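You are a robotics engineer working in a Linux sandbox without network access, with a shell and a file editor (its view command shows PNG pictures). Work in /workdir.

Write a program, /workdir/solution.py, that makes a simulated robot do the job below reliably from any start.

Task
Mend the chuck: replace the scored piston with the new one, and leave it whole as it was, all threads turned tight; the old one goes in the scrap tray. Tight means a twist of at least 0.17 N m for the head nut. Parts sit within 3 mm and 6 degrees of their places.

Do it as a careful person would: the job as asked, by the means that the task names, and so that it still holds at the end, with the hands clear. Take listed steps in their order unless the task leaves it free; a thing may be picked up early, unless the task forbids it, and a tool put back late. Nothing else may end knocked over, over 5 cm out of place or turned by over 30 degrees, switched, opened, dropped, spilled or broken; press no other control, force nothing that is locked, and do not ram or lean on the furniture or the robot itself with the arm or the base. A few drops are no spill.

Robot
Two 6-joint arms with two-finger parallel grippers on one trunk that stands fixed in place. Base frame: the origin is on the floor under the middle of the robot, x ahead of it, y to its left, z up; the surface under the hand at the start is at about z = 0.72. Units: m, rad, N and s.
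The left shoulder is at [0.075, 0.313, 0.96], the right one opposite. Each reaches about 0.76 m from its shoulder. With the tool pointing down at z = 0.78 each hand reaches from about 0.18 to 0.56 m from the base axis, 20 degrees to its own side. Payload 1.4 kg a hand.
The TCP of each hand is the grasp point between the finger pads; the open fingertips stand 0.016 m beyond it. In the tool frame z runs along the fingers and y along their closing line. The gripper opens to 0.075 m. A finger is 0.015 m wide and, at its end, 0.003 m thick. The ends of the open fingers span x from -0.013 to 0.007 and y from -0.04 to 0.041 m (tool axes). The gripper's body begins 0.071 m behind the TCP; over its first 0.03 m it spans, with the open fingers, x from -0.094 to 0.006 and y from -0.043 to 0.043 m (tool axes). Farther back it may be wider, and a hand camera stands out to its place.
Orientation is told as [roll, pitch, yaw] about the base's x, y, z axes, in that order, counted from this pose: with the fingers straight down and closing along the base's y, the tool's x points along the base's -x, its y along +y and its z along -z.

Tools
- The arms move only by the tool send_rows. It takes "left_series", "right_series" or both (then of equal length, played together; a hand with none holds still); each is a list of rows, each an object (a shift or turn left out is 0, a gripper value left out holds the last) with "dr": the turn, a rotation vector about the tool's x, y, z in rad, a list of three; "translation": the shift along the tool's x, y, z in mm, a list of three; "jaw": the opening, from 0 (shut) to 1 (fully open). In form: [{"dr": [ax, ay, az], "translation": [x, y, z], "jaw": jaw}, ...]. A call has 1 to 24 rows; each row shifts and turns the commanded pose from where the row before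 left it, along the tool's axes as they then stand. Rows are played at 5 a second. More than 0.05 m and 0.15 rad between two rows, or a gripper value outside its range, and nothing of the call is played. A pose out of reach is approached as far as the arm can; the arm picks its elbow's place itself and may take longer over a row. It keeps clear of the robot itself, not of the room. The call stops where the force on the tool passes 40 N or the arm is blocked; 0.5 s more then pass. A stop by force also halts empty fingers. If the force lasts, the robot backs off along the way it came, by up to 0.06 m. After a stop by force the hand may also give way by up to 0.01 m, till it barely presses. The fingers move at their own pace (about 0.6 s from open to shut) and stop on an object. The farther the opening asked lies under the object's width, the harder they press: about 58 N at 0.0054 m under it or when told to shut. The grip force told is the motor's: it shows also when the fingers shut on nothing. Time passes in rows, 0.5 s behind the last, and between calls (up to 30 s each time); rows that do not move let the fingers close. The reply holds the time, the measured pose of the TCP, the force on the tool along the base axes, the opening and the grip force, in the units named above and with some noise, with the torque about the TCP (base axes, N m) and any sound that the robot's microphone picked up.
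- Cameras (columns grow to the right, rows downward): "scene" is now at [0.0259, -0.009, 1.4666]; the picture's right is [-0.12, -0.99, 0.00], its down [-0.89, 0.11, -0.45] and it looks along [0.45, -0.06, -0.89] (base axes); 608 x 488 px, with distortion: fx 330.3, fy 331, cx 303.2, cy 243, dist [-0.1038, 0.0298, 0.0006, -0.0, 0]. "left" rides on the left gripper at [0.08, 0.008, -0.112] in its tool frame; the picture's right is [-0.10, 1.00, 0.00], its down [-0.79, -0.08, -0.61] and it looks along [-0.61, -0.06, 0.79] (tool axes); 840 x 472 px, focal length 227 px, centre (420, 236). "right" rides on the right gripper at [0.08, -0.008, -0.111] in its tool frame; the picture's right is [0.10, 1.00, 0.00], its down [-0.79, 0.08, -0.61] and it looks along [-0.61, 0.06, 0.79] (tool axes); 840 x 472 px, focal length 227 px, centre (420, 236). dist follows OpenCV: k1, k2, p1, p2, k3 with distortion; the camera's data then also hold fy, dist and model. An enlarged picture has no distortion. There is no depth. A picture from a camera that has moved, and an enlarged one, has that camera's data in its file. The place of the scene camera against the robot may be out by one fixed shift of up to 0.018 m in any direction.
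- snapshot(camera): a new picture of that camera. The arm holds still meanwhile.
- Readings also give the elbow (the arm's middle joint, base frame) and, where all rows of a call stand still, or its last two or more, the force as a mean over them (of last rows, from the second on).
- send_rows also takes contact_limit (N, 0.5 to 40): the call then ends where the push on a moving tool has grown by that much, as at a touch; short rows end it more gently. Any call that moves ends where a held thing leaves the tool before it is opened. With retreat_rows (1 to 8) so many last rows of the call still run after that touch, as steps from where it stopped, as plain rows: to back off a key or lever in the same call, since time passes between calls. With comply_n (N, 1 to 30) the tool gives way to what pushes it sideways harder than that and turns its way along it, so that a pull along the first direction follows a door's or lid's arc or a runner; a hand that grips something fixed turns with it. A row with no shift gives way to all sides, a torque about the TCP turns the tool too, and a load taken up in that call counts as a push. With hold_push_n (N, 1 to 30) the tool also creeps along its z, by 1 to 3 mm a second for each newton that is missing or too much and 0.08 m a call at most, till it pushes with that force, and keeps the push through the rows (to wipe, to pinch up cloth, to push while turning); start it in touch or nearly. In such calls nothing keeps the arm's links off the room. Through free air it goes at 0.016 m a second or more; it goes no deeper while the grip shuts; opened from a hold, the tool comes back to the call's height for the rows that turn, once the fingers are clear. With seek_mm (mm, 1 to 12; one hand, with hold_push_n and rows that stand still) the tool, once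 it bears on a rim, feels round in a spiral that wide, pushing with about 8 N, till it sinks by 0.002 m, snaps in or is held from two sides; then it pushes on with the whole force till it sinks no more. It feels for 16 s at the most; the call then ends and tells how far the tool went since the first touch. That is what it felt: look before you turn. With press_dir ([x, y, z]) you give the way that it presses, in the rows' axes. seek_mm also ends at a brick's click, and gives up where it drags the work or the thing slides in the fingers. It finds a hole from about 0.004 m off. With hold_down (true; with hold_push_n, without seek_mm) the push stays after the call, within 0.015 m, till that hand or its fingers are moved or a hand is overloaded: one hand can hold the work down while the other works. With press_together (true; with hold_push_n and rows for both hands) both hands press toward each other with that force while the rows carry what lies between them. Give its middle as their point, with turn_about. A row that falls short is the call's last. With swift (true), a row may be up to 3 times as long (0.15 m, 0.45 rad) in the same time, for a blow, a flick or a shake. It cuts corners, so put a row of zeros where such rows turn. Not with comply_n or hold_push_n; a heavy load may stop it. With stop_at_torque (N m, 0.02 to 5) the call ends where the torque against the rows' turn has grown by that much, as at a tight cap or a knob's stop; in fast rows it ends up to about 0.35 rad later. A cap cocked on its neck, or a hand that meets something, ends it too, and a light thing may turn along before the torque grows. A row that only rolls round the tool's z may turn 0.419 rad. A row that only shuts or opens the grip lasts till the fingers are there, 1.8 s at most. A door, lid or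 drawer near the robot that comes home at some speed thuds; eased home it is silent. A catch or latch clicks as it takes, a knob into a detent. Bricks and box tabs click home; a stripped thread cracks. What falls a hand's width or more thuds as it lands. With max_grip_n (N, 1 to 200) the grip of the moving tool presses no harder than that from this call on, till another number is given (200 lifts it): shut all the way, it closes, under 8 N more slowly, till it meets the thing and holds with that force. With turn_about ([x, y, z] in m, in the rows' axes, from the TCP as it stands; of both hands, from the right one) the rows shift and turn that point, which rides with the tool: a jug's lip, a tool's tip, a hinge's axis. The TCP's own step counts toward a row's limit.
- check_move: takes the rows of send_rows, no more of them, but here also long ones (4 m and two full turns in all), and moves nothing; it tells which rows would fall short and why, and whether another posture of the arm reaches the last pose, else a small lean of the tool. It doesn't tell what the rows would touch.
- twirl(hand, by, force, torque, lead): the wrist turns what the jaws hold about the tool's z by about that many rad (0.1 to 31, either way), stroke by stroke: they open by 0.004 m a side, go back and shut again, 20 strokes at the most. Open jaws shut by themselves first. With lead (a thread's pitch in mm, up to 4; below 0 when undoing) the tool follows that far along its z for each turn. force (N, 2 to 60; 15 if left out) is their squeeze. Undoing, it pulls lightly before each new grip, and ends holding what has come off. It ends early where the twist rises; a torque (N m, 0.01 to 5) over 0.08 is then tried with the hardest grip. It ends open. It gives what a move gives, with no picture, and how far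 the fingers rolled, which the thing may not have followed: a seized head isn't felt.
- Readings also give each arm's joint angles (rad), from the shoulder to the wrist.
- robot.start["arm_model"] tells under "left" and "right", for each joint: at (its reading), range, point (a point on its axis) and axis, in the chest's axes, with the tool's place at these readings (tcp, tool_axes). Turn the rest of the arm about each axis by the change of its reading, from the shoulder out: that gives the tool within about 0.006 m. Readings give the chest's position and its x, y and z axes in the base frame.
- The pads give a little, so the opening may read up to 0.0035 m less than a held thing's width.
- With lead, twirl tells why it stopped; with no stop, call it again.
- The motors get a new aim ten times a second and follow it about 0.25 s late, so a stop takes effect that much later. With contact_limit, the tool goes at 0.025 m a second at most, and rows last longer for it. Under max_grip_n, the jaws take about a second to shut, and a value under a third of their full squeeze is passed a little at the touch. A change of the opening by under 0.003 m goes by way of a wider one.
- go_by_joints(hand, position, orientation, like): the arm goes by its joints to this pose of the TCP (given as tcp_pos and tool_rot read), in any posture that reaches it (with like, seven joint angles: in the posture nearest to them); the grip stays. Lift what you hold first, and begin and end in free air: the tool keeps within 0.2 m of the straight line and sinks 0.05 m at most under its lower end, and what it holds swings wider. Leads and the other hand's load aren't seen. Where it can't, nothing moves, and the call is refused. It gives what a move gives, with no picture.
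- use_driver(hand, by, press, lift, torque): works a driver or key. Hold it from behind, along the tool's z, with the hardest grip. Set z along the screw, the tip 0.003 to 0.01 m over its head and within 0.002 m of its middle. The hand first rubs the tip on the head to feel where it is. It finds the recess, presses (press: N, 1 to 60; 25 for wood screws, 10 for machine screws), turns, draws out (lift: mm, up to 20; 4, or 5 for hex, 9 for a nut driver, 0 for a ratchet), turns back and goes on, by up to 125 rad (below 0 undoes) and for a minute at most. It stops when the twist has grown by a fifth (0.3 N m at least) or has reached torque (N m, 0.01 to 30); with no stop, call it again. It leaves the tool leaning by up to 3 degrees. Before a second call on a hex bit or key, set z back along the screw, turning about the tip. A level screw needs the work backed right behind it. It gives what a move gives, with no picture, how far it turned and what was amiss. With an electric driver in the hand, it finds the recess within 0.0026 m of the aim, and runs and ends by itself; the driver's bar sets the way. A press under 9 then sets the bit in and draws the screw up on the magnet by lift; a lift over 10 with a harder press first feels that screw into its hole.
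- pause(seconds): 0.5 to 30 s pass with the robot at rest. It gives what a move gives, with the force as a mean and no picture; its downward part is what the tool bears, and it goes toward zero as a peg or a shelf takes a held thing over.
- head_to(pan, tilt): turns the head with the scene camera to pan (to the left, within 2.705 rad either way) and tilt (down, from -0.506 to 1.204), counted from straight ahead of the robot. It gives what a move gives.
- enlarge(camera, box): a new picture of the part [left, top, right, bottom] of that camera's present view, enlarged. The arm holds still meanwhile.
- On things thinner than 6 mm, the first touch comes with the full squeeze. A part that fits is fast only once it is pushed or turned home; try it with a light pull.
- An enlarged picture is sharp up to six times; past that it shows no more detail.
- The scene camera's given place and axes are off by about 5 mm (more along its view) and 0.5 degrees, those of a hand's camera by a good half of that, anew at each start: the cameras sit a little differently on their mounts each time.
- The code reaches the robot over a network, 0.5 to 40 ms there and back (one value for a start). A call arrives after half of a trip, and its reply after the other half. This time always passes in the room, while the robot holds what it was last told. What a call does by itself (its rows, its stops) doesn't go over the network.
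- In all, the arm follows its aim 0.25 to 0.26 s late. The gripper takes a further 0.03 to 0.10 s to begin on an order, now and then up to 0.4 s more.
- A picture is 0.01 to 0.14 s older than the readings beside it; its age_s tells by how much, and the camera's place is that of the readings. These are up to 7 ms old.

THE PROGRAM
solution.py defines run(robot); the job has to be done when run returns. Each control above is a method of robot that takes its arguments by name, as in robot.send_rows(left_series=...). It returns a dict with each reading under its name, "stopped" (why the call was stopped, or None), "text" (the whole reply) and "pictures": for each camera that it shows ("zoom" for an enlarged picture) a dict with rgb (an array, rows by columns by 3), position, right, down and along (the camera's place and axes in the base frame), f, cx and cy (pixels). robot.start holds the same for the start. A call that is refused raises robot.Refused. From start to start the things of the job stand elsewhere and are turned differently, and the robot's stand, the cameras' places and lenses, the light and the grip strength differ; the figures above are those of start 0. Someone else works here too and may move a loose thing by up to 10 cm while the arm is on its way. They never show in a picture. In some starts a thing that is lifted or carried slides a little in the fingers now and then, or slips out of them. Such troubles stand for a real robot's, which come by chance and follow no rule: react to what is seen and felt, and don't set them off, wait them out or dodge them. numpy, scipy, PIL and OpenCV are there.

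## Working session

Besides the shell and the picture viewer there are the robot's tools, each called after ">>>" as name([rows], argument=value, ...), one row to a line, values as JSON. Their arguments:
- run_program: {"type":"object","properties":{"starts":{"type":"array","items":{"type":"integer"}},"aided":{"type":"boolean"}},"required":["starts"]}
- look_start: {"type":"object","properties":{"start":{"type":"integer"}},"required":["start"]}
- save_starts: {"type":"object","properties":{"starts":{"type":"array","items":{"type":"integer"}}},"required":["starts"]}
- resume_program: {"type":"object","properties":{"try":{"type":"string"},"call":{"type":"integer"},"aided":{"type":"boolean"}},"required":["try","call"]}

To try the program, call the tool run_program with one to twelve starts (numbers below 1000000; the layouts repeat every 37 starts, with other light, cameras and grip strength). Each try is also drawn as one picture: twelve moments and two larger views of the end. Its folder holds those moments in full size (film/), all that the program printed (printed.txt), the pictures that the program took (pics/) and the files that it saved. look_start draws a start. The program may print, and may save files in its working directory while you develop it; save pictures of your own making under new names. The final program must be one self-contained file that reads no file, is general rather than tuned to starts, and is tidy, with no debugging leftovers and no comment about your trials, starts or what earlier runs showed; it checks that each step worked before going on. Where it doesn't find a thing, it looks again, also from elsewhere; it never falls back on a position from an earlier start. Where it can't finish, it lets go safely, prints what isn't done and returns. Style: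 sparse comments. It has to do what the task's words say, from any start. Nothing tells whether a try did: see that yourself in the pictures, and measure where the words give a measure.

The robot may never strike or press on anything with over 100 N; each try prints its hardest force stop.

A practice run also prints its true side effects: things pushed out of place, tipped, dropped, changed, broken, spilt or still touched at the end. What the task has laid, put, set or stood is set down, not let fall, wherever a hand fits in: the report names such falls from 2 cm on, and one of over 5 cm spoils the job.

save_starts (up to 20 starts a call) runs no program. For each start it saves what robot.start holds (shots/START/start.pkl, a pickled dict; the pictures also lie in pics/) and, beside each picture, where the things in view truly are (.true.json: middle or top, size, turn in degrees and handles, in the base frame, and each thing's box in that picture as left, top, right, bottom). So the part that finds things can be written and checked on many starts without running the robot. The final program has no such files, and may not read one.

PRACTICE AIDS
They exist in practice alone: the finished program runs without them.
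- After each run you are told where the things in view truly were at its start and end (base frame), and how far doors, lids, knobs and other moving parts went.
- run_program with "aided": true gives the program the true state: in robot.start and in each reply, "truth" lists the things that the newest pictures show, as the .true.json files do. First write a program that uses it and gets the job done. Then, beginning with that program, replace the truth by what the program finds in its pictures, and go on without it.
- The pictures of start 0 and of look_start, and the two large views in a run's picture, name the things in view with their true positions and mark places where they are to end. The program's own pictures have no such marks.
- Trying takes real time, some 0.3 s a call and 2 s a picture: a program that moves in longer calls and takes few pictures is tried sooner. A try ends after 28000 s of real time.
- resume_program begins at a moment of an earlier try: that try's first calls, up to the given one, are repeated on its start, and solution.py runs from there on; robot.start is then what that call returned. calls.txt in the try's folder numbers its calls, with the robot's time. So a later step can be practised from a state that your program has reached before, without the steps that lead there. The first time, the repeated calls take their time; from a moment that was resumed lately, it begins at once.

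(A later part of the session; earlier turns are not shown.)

```bash
cd /workdir && cat src/e_scene.py src/f_bench.py
```

```text
# ---------------------------------------------------------------- the table from above

CELL = 4.0
CORNER = np.array([0.0, -760.0])
GRID = CORNER + CELL * np.stack(np.mgrid[0:240, 0:380], -1)
ON_TABLE = stiffness((30, 30, 1.5), (0.2, 0.2, 20))


def from_above(shot, image, height=0.0):
    points = np.dstack([GRID, np.full(GRID.shape[:2], TABLE + height)])
    pixels = shot.project(points)
    return (sample(image.astype(np.float32), pixels) > 0.5) & shot.shows(pixels, 1)


def lookup(chart, points):
    at = np.clip(np.round((np.asarray(points)[..., :2] - CORNER) / CELL).astype(int), 0, np.array(chart.shape) - 1)
    return chart[at[..., 0], at[..., 1]]


def share(chart, size):
    return cv2.blur(chart.astype(np.float32), (int(size / CELL) | 1,) * 2)


def inset(chart):
    """For each cell of a region, how far it lies from the region's edge."""
    return CELL * cv2.distanceTransform(chart.astype(np.uint8), cv2.DIST_L2, 5)


def largest(mask, weight=None):
    labels = cv2.connectedComponents(mask.astype(np.uint8), connectivity=4)[1]
    sizes = np.bincount(labels.ravel(), (mask if weight is None else mask * weight).ravel())
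    return mask & (labels == sizes.argmax())


def peaks(chart, apart, count):
    chart = chart.copy()
    for _ in range(count):
        at = GRID[np.unravel_index(chart.argmax(), chart.shape)]
        if chart.max() <= 0.02:
            return
        chart[norm(GRID - at) < apart] = 0
        yield at


class Survey:
    """What a wide shot tells of the table: where its top is bare, and where things of some colour stand."""

    def __init__(self, shot):
        self.shot, soft = shot, shot.soft(0.7)
        pixels = np.stack(np.meshgrid(*map(np.arange, shot.size)), -1)
        level = shot.on_level(pixels, TABLE)
        ahead = (level[..., 0] > 220) & (norm(level[..., :2] - (330, 0)) < 380) & (shot.rays(pixels)[..., 2] < 0)
        calm = norm(np.concatenate(np.gradient(soft * (1, 0.5, 0.5), axis=(0, 1)), -1)) < 0.022
        light = soft[..., 0] > np.median(soft[ahead, 0] if ahead.any() else 0) - 0.5
        bare = largest(calm & light, ahead)
        self.tone = soft - (np.median(soft[bare & ahead], 0) if np.any(bare & ahead) else 0)
        bare = largest(bare & (abs(self.tone[..., 1]) < 0.09) & (abs(self.tone[..., 2] - 0.05) < 0.15), ahead)
        self.bare = from_above(shot, cv2.dilate(bare.astype(np.uint8), np.ones((3, 3), np.uint8)))
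        top = np.zeros(self.bare.shape, np.uint8)
        if self.bare.any():
            cv2.fillConvexPoly(top, cv2.convexHull(np.argwhere(self.bare)[:, ::-1].astype(np.int32)), 1)
        self.top = top > 0

    def places(self, stuff):
        """Likely places, the best first, of the dark chuck or of a red or blue tray."""
        light, red, yellow = np.moveaxis(self.tone, -1, 0)
        mask, height = {'black': ((light < -0.5) & (abs(red) < 0.55) & (yellow > -0.8), 50),
                        'red': (red > 0.9, 15), 'blue': ((yellow < -0.8) & (red < -0.3), 6)}[stuff]
        found = from_above(self.shot, mask, height) & (inset(self.top) > height)
        return [np.r_[at, TABLE] for at in peaks(share(share(found, 90), 60) * share(self.bare, 220), 110, 4)]


def turns(count, period=np.pi):
    return [upright((0, 0, 0), period * k / count) for k in range(count)]


def hunt(shot, solids, places, rests, reach, others=(), prior=ON_TABLE, grain=1.5):
    """The best fit of a body that lies in one of these ways, within reach of one of these places."""
    found = []
    for place in places:
        scale = shot.f / max(apply(inv(shot.T), place)[2], 50.0)
        for rest in rests:
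            T = pose(place) @ rest
            outline = Outline(shot, solids, T, others)
            if len(outline.points) >= 25:
                shifts, scores = outline.scan(shot, reach * scale, max(2, int(grain * scale)))
                middle = apply(T, outline.points.mean(0))
                there = shot.on_level(shot.project(middle) + shifts[scores.argmax()], middle[2])
                found.append((scores.max(), pose(there - middle) @ T))
    found.sort(key=lambda item: -item[0])
    fits = [Fit([shot], solids, T, prior, others, slack=1.5 * grain) for _, T in found[:6]]
    fits = [Fit([shot], solids, fit.T, prior, others) for fit in fits]
    return max(fits, key=lambda fit: fit.score * fit.count / (fit.count + 10), default=None)
# ---------------------------------------------------------------- what stands on the bench

class Thing:
    def __init__(self, name, solids):
        self.name, self.solids, self.round = name, solids, is_round(solids)
        hull = np.vstack([solid.hull() for solid in solids])
        self.low, self.high = hull.min(0) * (1, 1, 0), hull.max(0)
        self.T, self.seated = None, False

    def corners(self, margin=0.0):
        return np.array(np.meshgrid(*zip(self.low - margin, self.high + margin))).reshape(3, -1).T

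    def depth_of(self, points):
        """How deep each point lies in the thing's box; below zero outside."""
        p = apply(inv(self.T), points)
        return np.minimum(p - self.low, self.high - p).min(-1)


class Part(Thing):
    """A part of the chuck. It starts to engage at entry above its seat; grip is where the fingertips go."""

    def __init__(self, name, solids, seat, entry, width, grip, leans, weight=0.4):
        super().__init__(name, solids)
        self.seat, self.entry, self.width, self.grip, self.weight = np.array(seat, float), entry, width, grip, weight
        self.leans, self.seated, self.in_hand = np.radians(leans), True, None
        self.fitted = [solid.moved(self.seat) for solid in solids]


class Bench:
    """Keeps track of where things are, from the cameras."""

    def __init__(self, robot):
        self.robot = robot
        self.arms = [Arm(robot, side) for side in ('left', 'right')]
        self.chuck = Thing('chuck', BODY)
        self.scrap, self.stock = Thing('scrap tray', tray('red', 130, 110, 25)), Thing('blue tray', tray('blue', 120, 100, 11))
        self.nuts = [Part('head nut', NUT, (x, y, 97), 8, 24.5, 6, (0, 12, 22, 32)) for x, y in STUDS]
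        self.head = Part('jaw head', HEAD, (0, 0, 71), 34, 45, 6, (0, 12, -12, 24, -24), 2.0)
        self.bush = Part('guide bush', BUSH, (0, 0, 66.5), 23.5, 26, 6.5, (8, 18, 28))
        self.gasket = Part('gasket', GASKET, (0, 0, 66), 39, 48, 0, (0, 12, -12, 24, -24))
        self.old = Part('scored piston', piston('rust', 'black'), (0, 0, 46), 20, 10, 24, (15, 0, 28, 40))
        self.new = Part('new piston', piston('mirror', 'ring'), (0, 0, 46), 20, 10, 24, (15, 0, 28, 40))
        self.new.seated = False
        self.parts = [*self.nuts, self.head, self.bush, self.gasket, self.old, self.new]
        self.gaze, self.lift = tuple(robot.start['head pan, tilt']), 0.0
        self.survey = self.bare = self.blocked = None

    def things(self, *but):
        for arm in self.arms:
            if arm.part:
                arm.part.T = arm.T @ arm.part.in_hand
        return [t for t in (self.chuck, self.scrap, self.stock, *self.parts) if t.T is not None and t not in but]

    def bodies(self, *but):
        return [(thing.solids, thing.T) for thing in self.things(*but)]

    def stack(self):
        return [self.chuck] + [part for part in self.parts if part.seated]

    def stack_solids(self):
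        return BODY + [solid for part in self.stack()[1:] for solid in part.fitted]

    def seat_of(self, part):
        return self.chuck.T @ pose(part.seat)

    def floor_at(self, point):
        trays = [t for t in (self.scrap, self.stock) if t.T is not None]
        return np.r_[point[:2], TABLE + 4 * any(t.depth_of(np.r_[point[:2], TABLE + 5]) > 2 for t in trays)]

    # The scene camera

    def scene_shot(self, points=None):
        lens = self.robot.start['pictures']['scene']
        size = np.array(lens['rgb'].shape[1::-1])
        low, high = np.zeros(2), size
        if points is not None:
            p = apply(inv(self.survey.shot.T), points)
            flat = p[:, :2] / np.maximum(p[:, 2:], 50)
            k1, k2 = lens.get('dist', (0, 0))[:2]
            r2 = np.minimum((flat ** 2).sum(1, keepdims=True), 2)
            pixels = flat * (1 + k1 * r2 + k2 * r2 ** 2) * lens['f'] + (lens['cx'], lens['cy'])
            low = np.clip(pixels.min(0), 0, size - 40)
            high = np.clip(pixels.max(0), low + 40, size)
        shot = Shot(self.robot.enlarge(camera='scene', box=[int(v) for v in (*low, *high)])['pictures']['zoom'])
        shot.T = raised(shot.T, self.lift)
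        return shot

    def scene_view(self, place, radius):
        return self.scene_shot([place + (radius * a, radius * b, 20) for a, b in SIGNS])

    def surveys(self):
        """Wide views of the table, the head turning to another side for each."""
        pan, tilt = self.robot.start['head pan, tilt']
        for gaze in ((pan, tilt), (pan - 0.45, 1.0), (pan + 0.45, 1.0)):
            if gaze != self.gaze:
                self.robot.head_to(pan=gaze[0], tilt=gaze[1])
                self.gaze = gaze
            self.survey = Survey(self.scene_shot())
            yield self.survey

    def find_chuck(self):
        for survey in self.surveys():
            for place in survey.places('black'):
                fit = hunt(self.scene_view(place, 150), self.stack_solids(), [place], turns(30, 2 * np.pi), 75,
                           prior=stiffness(30, (0.3, 0.3, 20)), grain=3)
                print('chuck?', place, fit and (fit.score, fit.T[:3, 3], yaw_of(fit.T) / DEG))  #D
                if fit and fit.score > 0.55:
                    self.lift += TABLE - fit.T[2, 3]
                    self.chuck.T = upright((*fit.T[:2, 3], TABLE), yaw_of(fit.T))
                    for part in self.stack()[1:]:
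                        part.T = self.seat_of(part)
                    return
        raise Trouble('the chuck is not in sight')

    def find_tray(self, thing, surveys):
        for survey in surveys:
            for place in survey.places(thing.solids[0].stuff)[:2]:
                fit = hunt(self.scene_view(place, 130), thing.solids, [place], turns(18), 55, self.bodies(thing), grain=2.5)
                print(thing.name, place, fit and (fit.score, fit.T[:3, 3], yaw_of(fit.T) / DEG))  #D
                if fit and fit.score > 0.33:
                    thing.T = upright((*fit.T[:2, 3], TABLE), yaw_of(fit.T))
                    return True
        return False

    def shadow(self, things, margin):
        """The cells of the table that these things hide from the scene camera."""
        chart = np.zeros(GRID.shape[:2], np.uint8)
        for thing in things:
            ground = self.survey.shot.on_level(self.survey.shot.project(apply(thing.T, thing.corners(margin))), TABLE)
            cv2.fillConvexPoly(chart, cv2.convexHull(((ground[:, 1::-1] - CORNER[::-1]) / CELL).astype(np.int32)), 1)
        return chart > 0

    def map_table(self):
        """Chart where there is table under the known things, and where unknown things may stand in the hands' way."""
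        self.bare = self.survey.bare | (self.shadow(self.things(), 25) & self.survey.top)
        self.bare = cv2.morphologyEx(self.bare.astype(np.uint8), cv2.MORPH_CLOSE, np.ones((4, 4), np.uint8)) > 0
        shoulders = [(arm.chain.points[0][:2] - CORNER) / CELL for arm in self.arms]
        between_us = np.zeros(self.bare.shape, np.uint8)
        cv2.fillConvexPoly(between_us, cv2.convexHull(np.vstack([np.argwhere(self.bare), shoulders])[:, ::-1].astype(np.int32)), 1)
        free = self.bare | ((between_us > 0) & ((inset(self.survey.top) < 12) | (GRID[..., 0] < 240)))
        self.blocked = inset(~free)

    def find_part(self, part):
        """Look for a loose part all over the table."""
        for survey in self.surveys():
            known = [thing for thing in self.things(part) if thing not in (self.scrap, self.stock)]
            odd = ~survey.bare & (inset(survey.top) > 8) & ~self.shadow(known, -8) & (inset(~survey.bare) < 90)
            odd &= (share(survey.bare, 100) > 0.5) | self.shadow(self.things(part), 40)
            odd &= np.min([norm(GRID - arm.chain.points[0][:2]) for arm in self.arms], 0) < 680
            places = [self.floor_at(at) for at in GRID[::8, ::8][share(odd, 36)[::8, ::8] > 0.04]]
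            fits = []
            while places:
                middle = np.mean([p for p in places if norm(p - places[0]) < 160], 0)
                near = [abs(p - middle).max() < 100 or p is places[0] for p in places]
                fits.append(hunt(self.scene_view(middle, 130), part.solids, [p for p, n in zip(places, near) if n],
                                 turns(1 if part.round else 18), 26, self.bodies(part)))
                places = [p for p, n in zip(places, near) if not n]
            print(part.name, [(round(f.score, 2), f.count, f.T[:3, 3].round()) for f in fits if f])  #D
            fit = max(filter(None, fits), key=lambda f: f.score, default=None)
            if fit and fit.score > 0.5:
                part.T = upright(self.floor_at(fit.T[:3, 3]), yaw_of(fit.T))
                return
        raise Trouble(f'the {part.name} is not in sight')

    # The hands' cameras

    def fix(self, arm):
        """Learn the hand's true pose from how its camera sees the chuck."""
        T, C = arm.T, self.chuck.T
        lever = np.eye(6)
        lever[:3, 3:] = np.cross(np.eye(3), C[:3, 3] - T[:3, 3]).T
        doubt = lever @ arm.doubt() @ lever.T
        search = np.clip(2 * np.sqrt(np.trace(doubt[:3, :3])), 8, 70)
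        shot = arm.look(apply(C, self.chuck.corners(search / 2) + UP * 5))
        if shot is None:
            return False
        solids, others, prior = self.stack_solids(), self.bodies(*self.stack()), np.linalg.inv(4 * doubt)
        fit = Fit([shot], solids, C, prior, others)
        if fit.score < 0.6:
            wide = Fit([shot], solids, C, prior, others, search=search, slack=4)
            fit = max(fit, Fit([shot], solids, wide.T, prior, others), key=lambda f: f.score)
        true, back = C @ inv(fit.T) @ T, np.linalg.inv(lever)
        print('  fix', len(self.robot.log), '%.2f %d' % (fit.score, fit.count), gap(true, T) / U)  #D
        if fit.score < 0.55 or fit.count < 120:
            return False
        arm.learn(true, back @ np.linalg.inv(fit.info / 4 + stiffness(50, 20)) @ back.T)
        return True

    def see(self, arm, thing, reach):
        """Find a thing that stands within reach of where it was last seen."""
        shot = arm.look(apply(thing.T, thing.corners(4) + reach * np.sign(thing.corners()) * (1, 1, 0)))
        if shot is None:
            return False
        steps = np.arange(-(reach // 32), reach // 32 + 1) * 32
        places = [thing.T[:3, 3] + (x, y, 0) for x in steps for y in steps]
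        if isinstance(thing, Part):
            places = [self.floor_at(place) for place in places]
        rests = [upright((0, 0, 0), yaw_of(thing.T)) @ T for T in turns(1 if thing.round or reach < 32 else 18)]
        prior = stiffness((30, 30, 0.03 if thing in self.nuts else 2), (0.1, 0.1, 20))
        fit = hunt(shot, thing.solids, places, rests, min(reach, 24), self.bodies(thing), prior)
        print('  see', len(self.robot.log), thing.name, reach, fit and ('%.2f %d' % (fit.score, fit.count), fit.T[:3, 3], gap(fit.T, thing.T) / U))  #D
        if not fit or fit.score < (0.5 if isinstance(thing, Part) else 0.36):
            return False
        thing.T = upright(fit.T[:3, 3], yaw_of(fit.T))
        return True

    def see_held(self, arm):
        """Measure how the part sits between the fingers."""
        part, others = arm.part, self.bodies(arm.part)
        shot = arm.look(apply(part.T, part.corners(10)))
        axes = np.kron(np.eye(2), arm.T[:3, :3])
        firm = stiffness((2, 2, 0.03 if part in self.nuts else 0.5), 0.1 if part.round else 1)
        fit = Fit([shot], part.solids, part.T, axes @ firm @ axes.T, others)
        print('  held', len(self.robot.log), part.name, '%.2f %d' % (fit.score, fit.count), axes.T @ gap(fit.T, part.T) / U)  #D
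        if fit.score > 0.5:
            part.in_hand = inv(arm.T) @ fit.T
```

```bash
cd /workdir && cat src/g_job.py exp/e10.py exp/log.py
```

```text
# ---------------------------------------------------------------- moving things about

def hand_points(width):
    """Points on the fingers, the gripper's body and the camera, in the tool's axes."""
    finger = np.array([(-4, 3, 16), (6, 3, 16), (-18, 5, 2), (6, 5, 2), (-28, 10, -16), (6, 10, -16),
                       (-38, 17, -34), (6, 17, -34), (-45, 23, -52), (6, 23, -52)]) + (0, width / 2, 0)
    body = [(x, y, -71) for x in (-94, -44, 6) for y in (0, 45)] + [(60, 24, -92), (100, 24, -105), (105, 24, -135), (-80, 35, -200)]
    half = np.vstack([finger, body])
    return np.vstack([half, half * (1, -1, 1)])


def grip_of(part, lean):
    """The part's pose in the axes of a tool that holds it."""
    return inv(hand(UP * part.grip, 0, lean))


class Hands(Bench):
    """Picks, carries and sets down parts, clear of everything else."""
    STAND = np.array([180.0, 915.0])

    def clash(self, arm, tool, width, but=(), load=None):
        """How far the hand and its load would reach into the margin round anything else."""
        points = apply(tool, np.vstack([hand_points(width), np.zeros((0, 3)) if load is None else load]))
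        depths = [thing.depth_of(points).max() + 8 for thing in self.things(arm.part, *but)]
        depths.append((self.STAND - points[:, ::2]).min(1).max())
        depths.append(np.minimum(lookup(self.blocked, points), TABLE + 280 - points[:, 2]).max())
        return max(0.0, *depths)

    def travel(self, arm, goal, jaw=None):
        """Go up, across and down to a pose, no higher than the things in the way ask for."""
        load = apply(arm.part.in_hand, arm.part.corners()) if arm.part else np.zeros((0, 3))
        width, best = max(arm.width, jaw or 0), None
        for level in TABLE + np.array([20, 40, 60, 90, 120, 132, 150, 180]):
            ends = []
            for T in (arm.T, goal):
                rise = max(0, level - apply(T, np.vstack([load, UP * TIP]))[:, 2].min())
                ends.append(next((raised(T, h) for h in np.arange(rise, 0, -6) if arm.room(raised(T, h)) > DEG), T))
            up, down = arm.line([ends[0]], 20), arm.line([goal], 15, start=ends[1])
            across = arm.arc(up[-1], down[0])
            fine = np.linspace(across[0], across[-1], 2 * len(across))
            depth = sum(self.clash(arm, arm.true_pose(q), width, load=load) for q in fine)
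            if best is None or depth < best[0] - 5:
                best = depth, up + across[1:] + down[1:]
            if depth == 0:
                break
        print('  travel', arm.side, goal[:3, 3].round(), 'level', level, 'clash', round(best[0]), len(best[1]))  #D
        arm.parked = False
        arm.steer(best[1], jaw=jaw)

    def park(self, arm):
        if arm.parked:
            return
        rest = hand(arm.chain.points[0] * (0, 1.07, 0) + (270, 0, TABLE + 340), 0, 25 * DEG)
        rise = TABLE + 190 - arm.T[2, 3]
        up = arm.line([next((raised(arm.T, h) for h in np.arange(rise, 0, -10) if arm.room(raised(arm.T, h)) > DEG), arm.T)], 25)
        arm.steer(up + arm.arc(up[-1], arm.joints_for(rest))[1:])
        arm.parked = True

    def park_both(self):
        for arm in self.arms:
            self.park(arm)

    def wake(self, arm):
        """Clear the way for an arm and, the first time, find where its camera and its hand truly are."""
        self.park(self.other(arm))
        if arm.sighted:
            return
        reach = norm(GRID - arm.chain.points[0][:2])
        plain = inset(self.bare & ~self.shadow(self.things(), 0)) * (reach < 470) * (GRID[..., 0] > 350)
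        for at in peaks(plain, 80, 4):
            yaw = arm.bearing(np.r_[at, 0])
            self.travel(arm, hand((*(at - 70 * np.array([np.cos(yaw), np.sin(yaw)])), TABLE + 150), yaw))
            if arm.find_mount():
                break
        middle, fixes = self.chuck.T[:3, 3], 0
        bearing = arm.bearing(middle)
        for height, turn, lean in ((175, 0, 10), (150, 45, 0), (150, -45, 0), (140, 0, 32), (140, 80, 10), (160, -20, 20)):
            for back in range(20, 400, 20):
                tip = middle + (-back * np.cos(bearing), -back * np.sin(bearing), height)
                view = hand(tip, bearing + turn * DEG * min(1, 60 / back), (lean + min(back / 10, 20)) * DEG)
                if arm.room(view) > 6 * DEG:
                    self.travel(arm, view)
                    fixes += self.fix(arm)
                    break
        if fixes < 3:
            raise Trouble(f"the {arm.side} hand's camera does not find the chuck")
        arm.sighted = True

    def other(self, arm):
        return self.arms[arm is self.arms[0]]

    def stance(self, arm, part, T, in_hand):
        """What it costs to hold a part at this pose, and the turn of that pose which costs least."""
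        on_chuck = self.chuck.depth_of(T[:3, 3]) > 0
        top = max(apply(t.T, t.corners())[:, 2].max() for t in self.stack() if t is not part)
        rise = top + 10 - T[2, 3] if on_chuck else 45
        but = self.stack() if on_chuck else [t for t in self.things() if t.depth_of(T[:3, 3] + UP) > 0]
        bearing, best = arm.bearing(T[:3, 3]), (np.inf, None)
        for yaw in bearing + np.radians(range(-100, 101, 20)) if part.round else yaw_of(T) + np.array([0, np.pi]):
            tool = upright(T[:3, 3], yaw) @ inv(in_hand)
            cost = abs(wrap(yaw - bearing)) + self.clash(arm, tool, part.width + 16, (part, *but)) / 2
            if cost < best[0]:
                room = arm.room(raised(tool, rise), tool) / DEG
                cost += max(0, 8 - room) ** 2 / 6 if room > 1 else np.inf
            if cost < best[0]:
                best = cost, upright(T[:3, 3], yaw)
        return best

    def plan(self, arm, part, *poses):
        """The cost and the lean of the best grip with which an arm gets a part to all of these poses."""
        best = (np.inf, 0.0)
        for k, lean in enumerate(part.leans):
            if k < best[0]:
                best = min(best, (k + sum(self.stance(arm, part, T, grip_of(part, lean))[0] for T in poses), lean))
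        return best

    def free_spot(self, part, near, cost):
        """The pose on bare table, close to a point, that suits a cost best."""
        free = self.bare.copy()
        for thing in self.things(part):
            free &= thing.depth_of(np.dstack([GRID, np.full(free.shape, thing.T[2, 3] + 1)])) < 0
        room, edge = inset(free), inset(self.bare)
        outline = np.array([(x, y, 0) for x in np.linspace(part.low[0], part.high[0], 5) for y in (part.low[1], 0, part.high[1])])
        spots = []
        for at in GRID[::4, ::4][room[::4, ::4] > 35]:
            for turn in turns(1 if part.round else 4):
                T = upright((*at, TABLE), yaw_of(self.chuck.T)) @ turn
                clear = lookup(room, apply(T, outline)).min()
                if clear > 22:
                    risk = max(0, 40 - clear) / 8 + max(0, 80 - lookup(edge, apply(T, outline)).min()) / 20
                    spots.append((norm(at - near[:2]) / 40 + risk, T))
        best = (np.inf, None)
        for base, T in sorted(spots, key=lambda spot: spot[0])[:150]:
            if base + 1.5 < best[0]:
                best = min(best, (base + cost(T), T), key=lambda spot: spot[0])
        if best[1] is None:
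            raise Trouble(f'there is no free place for the {part.name}')
        print('  spot', part.name, apply(inv(self.chuck.T), best[1][:3, 3]), round(best[0], 1))  #D
        return best[1]

    def grasp(self, arm, part):
        arm.jaws(0, max_grip_n=200)
        show(arm, 'grasp ' + part.name)  #D
        if abs(arm.width + 1.3 - part.width) > 3:
            arm.jaws(part.width + 16)
            raise Trouble(f'the fingers missed the {part.name}')
        part.in_hand = inv(arm.T) @ part.T
        part.in_hand[1, 3] = 0
        arm.part, part.seated = part, False

    def release(self, arm):
        part, arm.part = arm.part, None
        part.T = arm.T @ part.in_hand
        arm.go(arm.T)
        arm.jaws(part.width + 14)

    def pick(self, arm, part, lean):
        """Take a loose part from where it stands."""
        grip, hover = grip_of(part, lean), part.high[2] - part.grip + 16
        for _ in range(4):
            T = self.stance(arm, part, part.T, grip)[1]
            if T is None:
                raise Trouble(f'the {part.name} is out of reach')
            self.travel(arm, raised(T, hover) @ inv(grip), jaw=part.width + 22)
            self.fix(arm)
            if not self.see(arm, part, 20):
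                part.T = None
                raise Trouble(f'the {part.name} is not where it was')
            if norm(part.T[:2, 3] - T[:2, 3]) < 6:
                break
        part.T = upright(part.T[:3, 3], yaw_of(T) + (0 if part.round else wrap(yaw_of(part.T) - yaw_of(T), np.pi)))
        tool = part.T @ inv(grip)
        arm.settle(raised(tool, hover - 10), 1.5)
        arm.settle(raised(tool, max(0, 4 - part.grip)), 0.8, pace=6)
        if part.grip < 4:
            arm.go(raised(tool, -2), pace=2)
        self.grasp(arm, part)
        arm.go(raised(arm.T, 20), pace=6)

    def put(self, arm, T):
        """Set the held part down on the table or in a tray."""
        part = arm.part
        T = self.stance(arm, part, T, part.in_hand)[1]
        if T is None:
            raise Trouble(f'the place for the {part.name} is out of reach')
        self.travel(arm, raised(T, 14) @ inv(part.in_hand))
        self.see_held(arm)
        self.fix(arm)
        tool = T @ inv(part.in_hand)
        arm.settle(raised(tool, 7), 1.2)
        for depth in range(5, 21, 5):
            arm.go(raised(tool, -depth), pace=3)
            show(arm, 'put %.1f' % (arm.T[2, 3] - tool[2, 3]))  #D
            if arm.T[2, 3] > tool[2, 3] - depth + 3:
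                break
        self.release(arm)
        part.T = upright(self.floor_at(part.T[:3, 3]), yaw_of(part.T))
        arm.go(raised(arm.T, part.high[2] - part.grip + 16), pace=8)
        if not self.see(arm, part, 15):
            part.T = None
            raise Trouble(f'the {part.name} does not stand where it was put')


# ---------------------------------------------------------------- the repair

class Repair(Hands):
    PITCH = 1.0
    TIGHT = 0.36

    def lift_off(self, part):
        """Draw a part up off the chuck."""
        arm = self.arm
        self.wake(arm)
        cost, lean = self.plan(arm, part, part.T)
        print('LIFT', part.name, cost, lean / DEG)  #D
        if cost == np.inf:
            raise Trouble(f'the {part.name} is out of reach')
        grip = grip_of(part, lean)
        part.T = self.stance(arm, part, part.T, grip)[1]
        tool, rise = part.T @ inv(grip), self.chuck.high[2] + 9 - part.seat[2]
        self.travel(arm, raised(tool, rise - part.grip), jaw=part.width + 14)
        self.fix(arm)
        arm.settle(raised(tool, rise - part.grip - 5), 1.5)
        arm.settle(raised(tool, 5), 1.5)
        self.fix(arm)
        arm.settle(raised(tool, -1.0 * (part is self.gasket)), 0.7)
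        self.grasp(arm, part)
        arm.go(raised(arm.T, rise), pace=4)
        show(arm, 'lifted')  #D
        self.see_held(arm)

    def set_aside(self):
        arm, part = self.arm, self.arm.part
        near = self.chuck.T[:3, 3] + 0.12 * (arm.chain.points[0] - self.chuck.T[:3, 3])
        self.put(arm, self.free_spot(part, near, lambda T: self.stance(arm, part, T, part.in_hand)[0]))

    def height(self, seat):
        """How far the held part is above its seat."""
        return (self.arm.T @ self.arm.part.in_hand)[2, 3] - seat[2, 3]

    def line_up(self, seat, attempt):
        """Bring the held part just over where it engages; later attempts feel round that place."""
        arm, part = self.arm, self.arm.part
        arm.settle(raised(seat, part.entry + 5) @ inv(part.in_hand), 1.2)
        self.see_held(arm)
        self.fix(arm)
        aside = 0.5 * np.sqrt(max(0, attempt - 1)) * np.array([np.cos(2.4 * attempt), np.sin(2.4 * attempt), 0])
        seat = pose(aside) @ seat
        arm.settle(raised(seat, part.entry + 2) @ inv(part.in_hand), 0.45)
        print('  lined up', len(self.robot.log), gap(arm.T @ part.in_hand, seat) / U)  #D
        return seat

    def insert(self, part):
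        """Lower the held part on to the chuck and press it home."""
        arm = self.arm
        seat = self.stance(arm, part, self.seat_of(part), part.in_hand)[1]
        if seat is None:
            raise Trouble(f'the seat of the {part.name} is out of reach')
        self.travel(arm, raised(seat, part.entry + 9) @ inv(part.in_hand))
        for attempt in range(12):
            tool = self.line_up(seat, attempt) @ inv(part.in_hand)
            arm.go(raised(tool, part.entry - 10), pace=2)
            show(arm, 'entered %.1f' % (self.height(seat) - part.entry))  #D
            if self.height(seat) > part.entry - 5:
                continue
            arm.go(raised(tool, -2), pace=4)
            show(arm, 'down %.1f' % self.height(seat))  #D
            arm.go(arm.T, arm.T, arm.T, push=5)
            show(arm, 'pressed %.1f' % self.height(seat))  #D
            if self.height(seat) < 2.2:
                break
        else:
            raise Trouble(f'the {part.name} does not go on to its seat')
        self.release(arm)
        part.T, part.seated = self.seat_of(part), True
        arm.go(raised(arm.T, self.chuck.high[2] + 10 - part.seat[2] - part.grip), pace=8)
        self.fix(arm)

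    def sweep(self, nut):
        """The lean of the hand, and its first and last yaw, for the longest stroke round a stud."""
        stud, best = self.seat_of(nut)[:3, 3], (0.5, None)
        for lean in nut.leans:
            first = None
            for yaw in self.arm.bearing(stud) + np.radians(range(-126, 127, 6)):
                if self.arm.room(hand(stud + UP * 32, yaw, lean), hand(stud + UP * 8, yaw, lean)) < 3 * DEG:
                    first = None
                    continue
                first = yaw if first is None else first
                if yaw - first - 1.5 * lean > best[0]:
                    best = yaw - first - 1.5 * lean, (lean, first, yaw)
        if best[1] is None:
            raise Trouble('a stud is out of reach')
        print('SWEEP', np.degrees(best[1]))  #D
        return best[1]

    def turn(self, start, stud, angle, heights, **options):
        """Swing the hand from a pose round the stud, rising by these heights on the way."""
        t = np.linspace(0, 1, int(abs(angle) / 0.37) + 2)[1:]
        rise = np.interp(t, np.linspace(0, 1, len(heights)), heights)
        poses = [upright(stud + UP * h, angle * k) @ pose(-stud) @ start for k, h in zip(t, rise)]
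        return self.arm.go(*poses, spin=0.41, swift=True, **options)

    def unscrew(self, nut):
        """Undo a nut under a light pull, stroke by stroke, until it comes off in the fingers."""
        arm, stud = self.arm, self.seat_of(nut)[:3, 3]
        self.wake(arm)
        lean, first, last = self.sweep(nut)
        start = hand(stud + UP * 11, first, lean)
        self.travel(arm, raised(start, 21), jaw=44)
        self.fix(arm)
        turned = 0.0
        while turned < 12 * 2 * np.pi:
            arm.settle(start, 1.0)
            nut.T = upright(stud + UP * min(self.PITCH * turned / (2 * np.pi), 6.5), first)
            self.grasp(arm, nut)
            level = arm.T[2, 3]
            self.turn(start, stud, last - first, (0, 10, 10, 10))
            turned += last - first
            show(arm, 'undone %.2f rise %.1f' % (turned / 2 / np.pi, arm.T[2, 3] - level))  #D
            if arm.T[2, 3] - level > 4:
                arm.go(hand(stud + UP * 30, last, lean))
                return
            arm.part = None
            arm.jaws(44)
            self.turn(hand(stud + UP * 11, last, lean), stud, first - last, (7, 7, 7, 7, 0))
        raise Trouble('a nut does not come off')

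    def screw_on(self, nut):
        arm, stud = self.arm, self.seat_of(nut)[:3, 3]
        self.wake(arm)
        lean, first, last = self.sweep(nut)
        self.pick(arm, nut, lean)
        seat = upright(stud, last)
        self.travel(arm, raised(seat, nut.entry + 12) @ inv(nut.in_hand))
        for attempt in range(10):
            tool = self.line_up(seat, attempt) @ inv(nut.in_hand)
            arm.go(raised(tool, nut.entry - 5), pace=2)
            arm.go(arm.T, arm.T, push=4)
            show(arm, 'on stud %.1f' % self.height(seat))  #D
            self.turn(raised(tool, self.height(seat)), stud, first - last, (0, -1), push=4)
            level = self.height(seat)
            show(arm, 'started %.1f' % level)  #D
            arm.go(raised(arm.T, 9), pace=3)
            show(arm, 'pulled %.1f' % (self.height(seat) - level)); truth(self.robot, 'nut')  #D
            if self.height(seat) - level < 4:
                break
            self.turn(arm.T, stud, last - first, (3, 3))
        else:
            raise Trouble('a nut does not catch its thread')
        arm.part, nut.T = None, raised(seat, 3)
        start = hand(stud + UP * 11, last, lean)
        turned = last - first
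        while turned < 9 * 2 * np.pi:
            arm.jaws(44, max_grip_n=200)
            back = last - first - wrap(yaw_of(arm.T @ inv(hand(stud, first, lean))) - 2) - 2
            self.turn(hand(stud + UP * 11, last - back, lean), stud, back, (7, 7, 7, 7, 0))
            arm.settle(start, 1.0)
            arm.jaws(0, max_grip_n=12)
            turned += last - first
            if turned < 5.6 * 2 * np.pi:
                self.turn(start, stud, first - last, (0, 0))
                show(arm, 'run down %.2f' % (turned / 2 / np.pi))  #D
                continue
            snug = arm.go(*[hand(stud + UP * 11, yaw, lean) for yaw in np.linspace(last, first, 12)[1:]], spin=0.1, stop_at_torque=0.15)
            show(arm, 'run down %.2f %s' % (turned / 2 / np.pi, snug)); truth(self.robot, 'nut')  #D
            if snug:
                break
        arm.jaws(44, max_grip_n=200)
        mid = (first + last) / 2 + 0.4
        back = mid - first - wrap(yaw_of(arm.T @ inv(hand(stud, first, lean))) - 2) - 2
        self.turn(hand(stud + UP * 11, mid - back, lean), stud, back, (7, 7, 7, 7, 3))
        nut.T, nut.seated = self.seat_of(nut), True
        self.fix(arm)
        arm.settle(hand(stud + UP * 11, mid, lean), 0.8)
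        arm.jaws(0)
        for k in range(50):
            arm.play([upright(stud, -0.7 * DEG) @ pose(-stud) @ arm.aim], rest=2)
            show(arm, 'tighten %d' % k); truth(self.robot, 'nut')  #D
            if arm.moment[2] > self.TIGHT + .1:
                break
        arm.go(arm.T)
        arm.jaws(44)
        arm.go(raised(arm.T, 20))

    def bring(self, part, goal, arms):
        """Get a loose part into the fingers of one of these arms, with a grip that suits its goal."""
        cost, lean, arm = min(((*self.plan(arm, part, part.T, goal), arm) for arm in arms), key=lambda plan: plan[0])
        print('BRING', part.name, cost, lean / DEG, arm.side)  #D
        if cost > 12:
            arm = min(arms, key=lambda a: self.plan(a, part, goal)[0])
            helper = self.other(arm)
            spot = self.meeting_spot(part, lambda T: self.plan(helper, part, T)[0] + self.plan(arm, part, T)[0])
            self.wake(helper)
            self.pick(helper, part, self.plan(helper, part, part.T, spot)[1])
            self.put(helper, spot)
            lean = self.plan(arm, part, part.T, goal)[1]
        self.wake(arm)
        self.pick(arm, part, lean)
        return arm

    def meeting_spot(self, part, cost):
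        return self.free_spot(part, np.array([340.0, 0.0]), cost)

    def scrap_old(self):
        arm, part = self.arm, self.old
        goal = raised(self.scrap.T, 4)
        if self.stance(arm, part, goal, part.in_hand)[0] > 8:
            self.put(arm, self.meeting_spot(part, lambda T: self.stance(arm, part, T, part.in_hand)[0] + self.plan(self.other(arm), part, T)[0]))
            arm = self.bring(part, goal, self.arms)
        self.travel(arm, raised(self.stance(arm, part, goal, part.in_hand)[1], 40) @ inv(part.in_hand))
        self.see(arm, self.scrap, 24)
        self.put(arm, upright(self.floor_at(self.scrap.T[:3, 3])))

    def refit(self, part):
        self.bring(part, self.seat_of(part), [self.arm])
        self.insert(part)

    def look_round(self):
        self.park_both()
        self.find_chuck()
        self.find_tray(self.stock, [self.survey])
        if not self.find_tray(self.scrap, self.surveys()):
            raise Trouble('the scrap tray is not in sight')
        self.find_part(self.new)
        self.map_table()
        self.arm = min(self.arms, key=lambda arm: norm(arm.chain.points[0] - self.chuck.T[:3, 3]))
def steps(j):
    S=[(j.look_round,)]
    for n in j.nuts: S+=[(j.unscrew,n),(j.set_aside,)]
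    for p in(j.head,j.bush,j.gasket): S+=[(j.lift_off,p),(j.set_aside,)]
    S+=[(j.lift_off,j.old),(j.scrap_old,)]+[(j.refit,p) for p in(j.new,j.gasket,j.bush,j.head)]+[(j.screw_on,n) for n in j.nuts[::-1]]
    return S
def exp(robot):
    j=Repair(robot)
    for k,s in enumerate(steps(j)):
        print('STEP',k,s[0].__name__,[p.name for p in s[1:]],'cpu %.0f'%time.process_time()); s[0](*s[1:])
        if k in(10,12,16): keep(j,'s%d'%k)

import pickle, time
np.set_printoptions(precision=2,suppress=True,linewidth=200)
U=np.array([1,1,1,DEG,DEG,DEG])
class Spy:
    def __init__(s,robot): s.r=robot; s.start=robot.start; s.Refused=robot.Refused; s.log=[]; s.truth=robot.start.get('truth')
    def __getattr__(s,name):
        def f(**k):
            r=getattr(s.r,name)(**k); s.last=r; s.truth=r.get('truth')
            s.log.append((len(s.log)+1,name,k,{a:b for a,b in r.items() if a!='pictures'}))
            extra=[l for l in r['text'].split('\n') if not l.startswith(('left_','right_','t:','chest','head pan','left joints','right joints','taken')) and 'times; it has' not in l]
            if (extra and name not in('enlarge','snapshot')) or r['stopped']: print('   #',len(s.log),name,r.get('t'),r['stopped'],extra)
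            return r
        return f
def show(a,tag=''):
    print(len(a.robot.log),tag,'T',a.T[:3,3].round(1),'aim-read',(gap(a.aim,a.read)/U).round(1),'F',a.force,'M',a.moment,'w %.1f %.0f'%(a.width,a.squeeze))
def truth(robot,*names):
    print('   TRUTH',[(t['name'],t['centre'],t['yaw'],t['tilt']) for t in robot.truth or [] if any(n in t['name'] for n in names)])
def fix(arm,solids,C,others=(),search=0):
    box=apply(C,[(a*(75 if z==0 else 58),b*(39 if z==0 else 22),z) for a,b in SIGNS for z in(0,115)])
    shot=arm.look(box,margin=6+search)
    T=arm.T; X=np.eye(6); r=C[:3,3]-T[:3,3]; X[:3,3:]=np.cross(np.eye(3),r).T
    f=Fit([shot],solids,C,np.linalg.inv(X@arm.doubt()@X.T*4),others,search=search,slack=3 if search>5 else 1.5)
    true=C@inv(f.T)@T; Xi=np.linalg.inv(X)
    print('  fix %.2f %d'%(f.score,f.count),gap(true,T)/U)
    if f.score>.45: arm.learn(true,Xi@np.linalg.inv(f.info/4+stiffness(50,20))@Xi.T)
    shot.T=arm.T@arm.mount
    return shot
def run(robot):
    import sys
    s=Spy(robot); old=sys.stdout; sys.stdout=open('out.txt','w',buffering=1)
    try: exp(s)
    except Exception:
        import traceback; print('CRASH',traceback.format_exc())
    finally: pickle.dump(s.log,open('log.pkl','wb')); sys.stdout=old
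def moved(solids,d):
    import copy
    out=[]
    for s in solids:
        s=copy.copy(s); s.corners=s.corners+d[:2]; s.z=(s.z[0]+d[2],s.z[1]+d[2]); s.points=s.points+d; s.levels=s.levels+d[2]
        if not s.round: s.offsets=s.offsets+s.facets@d[:2]
        out.append(s)
    return out
def begin(robot):
    t=[t for t in robot.start['truth'] if t['name']=='jaw head'][0]
    C=upright([t['centre'][0]*1000,t['centre'][1]*1000,720],t['yaw']*DEG); a=Arm(robot,'left' if C[1,3]>0 else 'right')
    y0=yaw_of(C)+np.pi/2
    b=Arm(robot,'right' if a.side=='left' else 'left'); b.swing(hand((250,350*(1 if b.side=='left' else -1),975),0))
    a.swing(hand(apply(C,(0,-130,240)),y0)); a.go(hand(apply(C,(0,-130,180)),y0))
    f=a.find_mount(); print('mount',f.score,gap(f.T,np.eye(4))/U)
    W=BODY+moved(GASKET,np.array([0,0,66.3]))+moved(HEAD,np.array([0,0,71]))+moved(NUT,np.array([45,0,97]))+moved(NUT,np.array([-45,0,97]))
    for k,(p,yaw) in enumerate([((0,-60,140),0),((0,-20,140),.8),((0,-20,140),-.7),((0,-10,140),-.2)]):
        a.swing(hand(apply(C,p),y0+yaw,.1+.3*(C[0,3]>480))); fix(a,W,C,search=25 if k==0 else 8)
    return a,C,y0,W

import sys,types,io
def _mod():
    m=types.ModuleType('sol'); sys.modules['sol']=m
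    for k,v in list(globals().items()):
        if isinstance(v,type) and v.__module__ in('<run_path>','sol','__main__'): v.__module__='sol'; setattr(m,k,v)
def keep(a,name,*more):
    _mod(); r=a.robot; p=pickle.Pickler(open(name+'.pkl','wb')); 
    class P(pickle.Pickler):
        def persistent_id(s,o): return 'robot' if o is r else None
    with open(name+'.pkl','wb') as f: P(f).dump((len(r.log),a,more))
    print('KEPT',name,'at call',len(r.log))
def again(robot,path):
    _mod()
    class P(pickle.Unpickler):
        def persistent_load(s,o): return robot
    n,a,more=P(open('/workdir/runs/'+path+'.pkl','rb')).load(); robot.log=[None]*n
    return (a,*more)
```

>>> run_program(starts=[6,23,1,3], aided=true)

```text
start 6: the program ran to its end; ended at 982 s after 612 calls; force stops 0; side effects: none; picture: runs/016_start6/film.png
truly, at the start (base frame, m): new piston middle [0.361, -0.088, 0.742], turned -23.0 degrees; head gasket middle [0.485, 0.228, 0.788], turned -90.0 degrees; jaw head middle [0.485, 0.228, 0.808], turned -90.0 degrees; head nut middle [0.485, 0.273, 0.826], turned -90.0 degrees; head nut middle [0.485, 0.183, 0.826], turned -90.0 degrees; scrap tray top [0.565, -0.222, 0.724], turned -90.0 degrees; blue piston tray middle [0.415, -0.222, 0.725], turned -90.0 degrees; spray bottle trigger middle [0.566, 0.662, 1.125], turned to -0.0 degrees (shut 0.0, open 20.0); spray bottle middle [0.6, 0.65, 1.035], turned -20.0 degrees; scrap tray middle [0.565, -0.222, 0.732], turned -90.0 degrees; sponge middle [0.52, 0.82, 0.916]
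truly, at the end (base frame, m): new piston middle [0.485, 0.228, 0.788], turned 19.0 degrees; head gasket middle [0.486, 0.228, 0.788], turned -90.0 degrees; jaw head middle [0.485, 0.228, 0.808], turned -90.0 degrees; head nut middle [0.485, 0.273, 0.826], turned -127.0 degrees; head nut middle [0.485, 0.183, 0.826], turned 53.0 degrees; scored piston middle [0.566, -0.223, 0.746], turned -158.0 degrees; scrap tray top [0.566, -0.222, 0.724], turned -90.0 degrees; leaflet middle [0.755, 0.171, 0.853], turned -77.0 degrees; blue piston tray middle [0.415, -0.222, 0.725], turned -90.0 degrees; spray bottle middle [0.6, 0.65, 1.035], turned -20.0 degrees
truly, parts that move: spray bottle trigger turns from 0 (shut) to 20 (open) degrees: -0 at the start, -0 to -0 on the way, -0 at the end

start 23: the program ran to its end; ended at 388 s after 303 calls; force stops 0; side effects: service gasket is still touched; picture: runs/016_start23/film.png
truly, at the start (base frame, m): new piston middle [0.507, -0.12, 0.742], turned 132.0 degrees; head gasket middle [0.535, 0.078, 0.788], turned -90.0 degrees; jaw head middle [0.535, 0.078, 0.808], turned -90.0 degrees; head nut middle [0.535, 0.123, 0.826], turned -90.0 degrees; head nut middle [0.535, 0.033, 0.826], turned -90.0 degrees; scrap tray top [0.619, -0.103, 0.724], turned 169.0 degrees; blue piston tray middle [0.465, -0.372, 0.725], turned -90.0 degrees; scrap tray middle [0.619, -0.103, 0.732], turned 169.0 degrees
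truly, at the end (base frame, m): new piston middle [0.507, -0.12, 0.742], turned 132.0 degrees; head gasket middle [0.534, 0.078, 0.834], turned -90.0 degrees; guide bush middle [0.445, 0.023, 0.727], turned -101.0 degrees; jaw head middle [0.463, 0.242, 0.737], turned -180.0 degrees; head nut middle [0.448, 0.1, 0.729], turned -145.0 degrees; head nut middle [0.451, 0.161, 0.729], turned -20.0 degrees; scored piston middle [0.535, 0.078, 0.788], turned -90.0 degrees; scrap tray top [0.619, -0.103, 0.724], turned 169.0 degrees; scrap tray middle [0.619, -0.103, 0.732], turned 169.0 degrees; leaflet middle [0.894, -0.084, 0.853], turned -91.0 degrees; blue piston tray middle [0.465, -0.372, 0.725], turned -90.0 degrees
truly, parts that move: spray bottle trigger turns from 0 (shut) to 20 (open) degrees: -0 at the start, -0 to -0 on the way, -0 at the end

start 1: the program ran to its end; ended at 936 s after 703 calls; force stops 0; side effects: none; picture: runs/016_start1/film.png
truly, at the start (base frame, m): new piston middle [0.372, -0.225, 0.742], turned -68.0 degrees; head gasket middle [0.504, -0.111, 0.788], turned -135.0 degrees; jaw head middle [0.504, -0.111, 0.808], turned -135.0 degrees; head nut middle [0.536, -0.079, 0.826], turned -135.0 degrees; head nut middle [0.472, -0.143, 0.826], turned -135.0 degrees; scrap tray top [0.273, -0.297, 0.724], turned -146.0 degrees; scrap tray middle [0.273, -0.297, 0.732], turned -146.0 degrees; blue piston tray middle [0.136, -0.38, 0.725], turned -135.0 degrees; leaflet middle [0.634, -0.396, 0.853], turned -153.0 degrees
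truly, at the end (base frame, m): new piston middle [0.503, -0.111, 0.788], turned -56.0 degrees; head gasket middle [0.503, -0.111, 0.788], turned -135.0 degrees; jaw head middle [0.504, -0.112, 0.808], turned -135.0 degrees; head nut middle [0.536, -0.079, 0.826], turned 124.0 degrees; head nut middle [0.472, -0.143, 0.826], turned -75.0 degrees; scored piston middle [0.273, -0.295, 0.746], turned 122.0 degrees; scrap tray top [0.273, -0.297, 0.724], turned -146.0 degrees; leaflet middle [0.634, -0.396, 0.853], turned -153.0 degrees; scrap tray middle [0.273, -0.297, 0.732], turned -146.0 degrees; spray bottle middle [0.884, 0.106, 1.035], turned -65.0 degrees
solution.py:255: RuntimeWarning: invalid value encountered in subtract
  flush = (look[0] == look[1]) & (abs(deep[0] - deep[1]) < 2)

start 3: the program ran to its end; ended at 368 s after 253 calls; force stops 0; side effects: none; picture: runs/016_start3/film.png
truly, at the start (base frame, m): new piston middle [0.362, -0.28, 0.746], turned -108.0 degrees; head gasket middle [0.485, 0.228, 0.788], turned -90.0 degrees; jaw head middle [0.485, 0.228, 0.808], turned -90.0 degrees; head nut middle [0.485, 0.273, 0.826], turned -90.0 degrees; head nut middle [0.485, 0.183, 0.826], turned -90.0 degrees; scrap tray top [0.43, -0.047, 0.724], turned 145.0 degrees; scrap tray middle [0.43, -0.047, 0.732], turned 145.0 degrees; blue piston tray middle [0.394, -0.267, 0.725], turned -118.0 degrees
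truly, at the end (base frame, m): new piston middle [0.362, -0.28, 0.746], turned -108.0 degrees; head gasket middle [0.587, 0.253, 0.723], turned 90.0 degrees; guide bush middle [0.386, 0.302, 0.727], turned 1.0 degrees; jaw head middle [0.434, 0.366, 0.737], turned 0.0 degrees; head nut middle [0.386, 0.241, 0.729], turned -115.0 degrees; head nut middle [0.387, 0.177, 0.729], turned -96.0 degrees; scrap tray top [0.434, -0.05, 0.724], turned 145.0 degrees; blue piston tray middle [0.394, -0.267, 0.725], turned -118.0 degrees; scrap tray middle [0.434, -0.05, 0.732], turned 145.0 degrees
```

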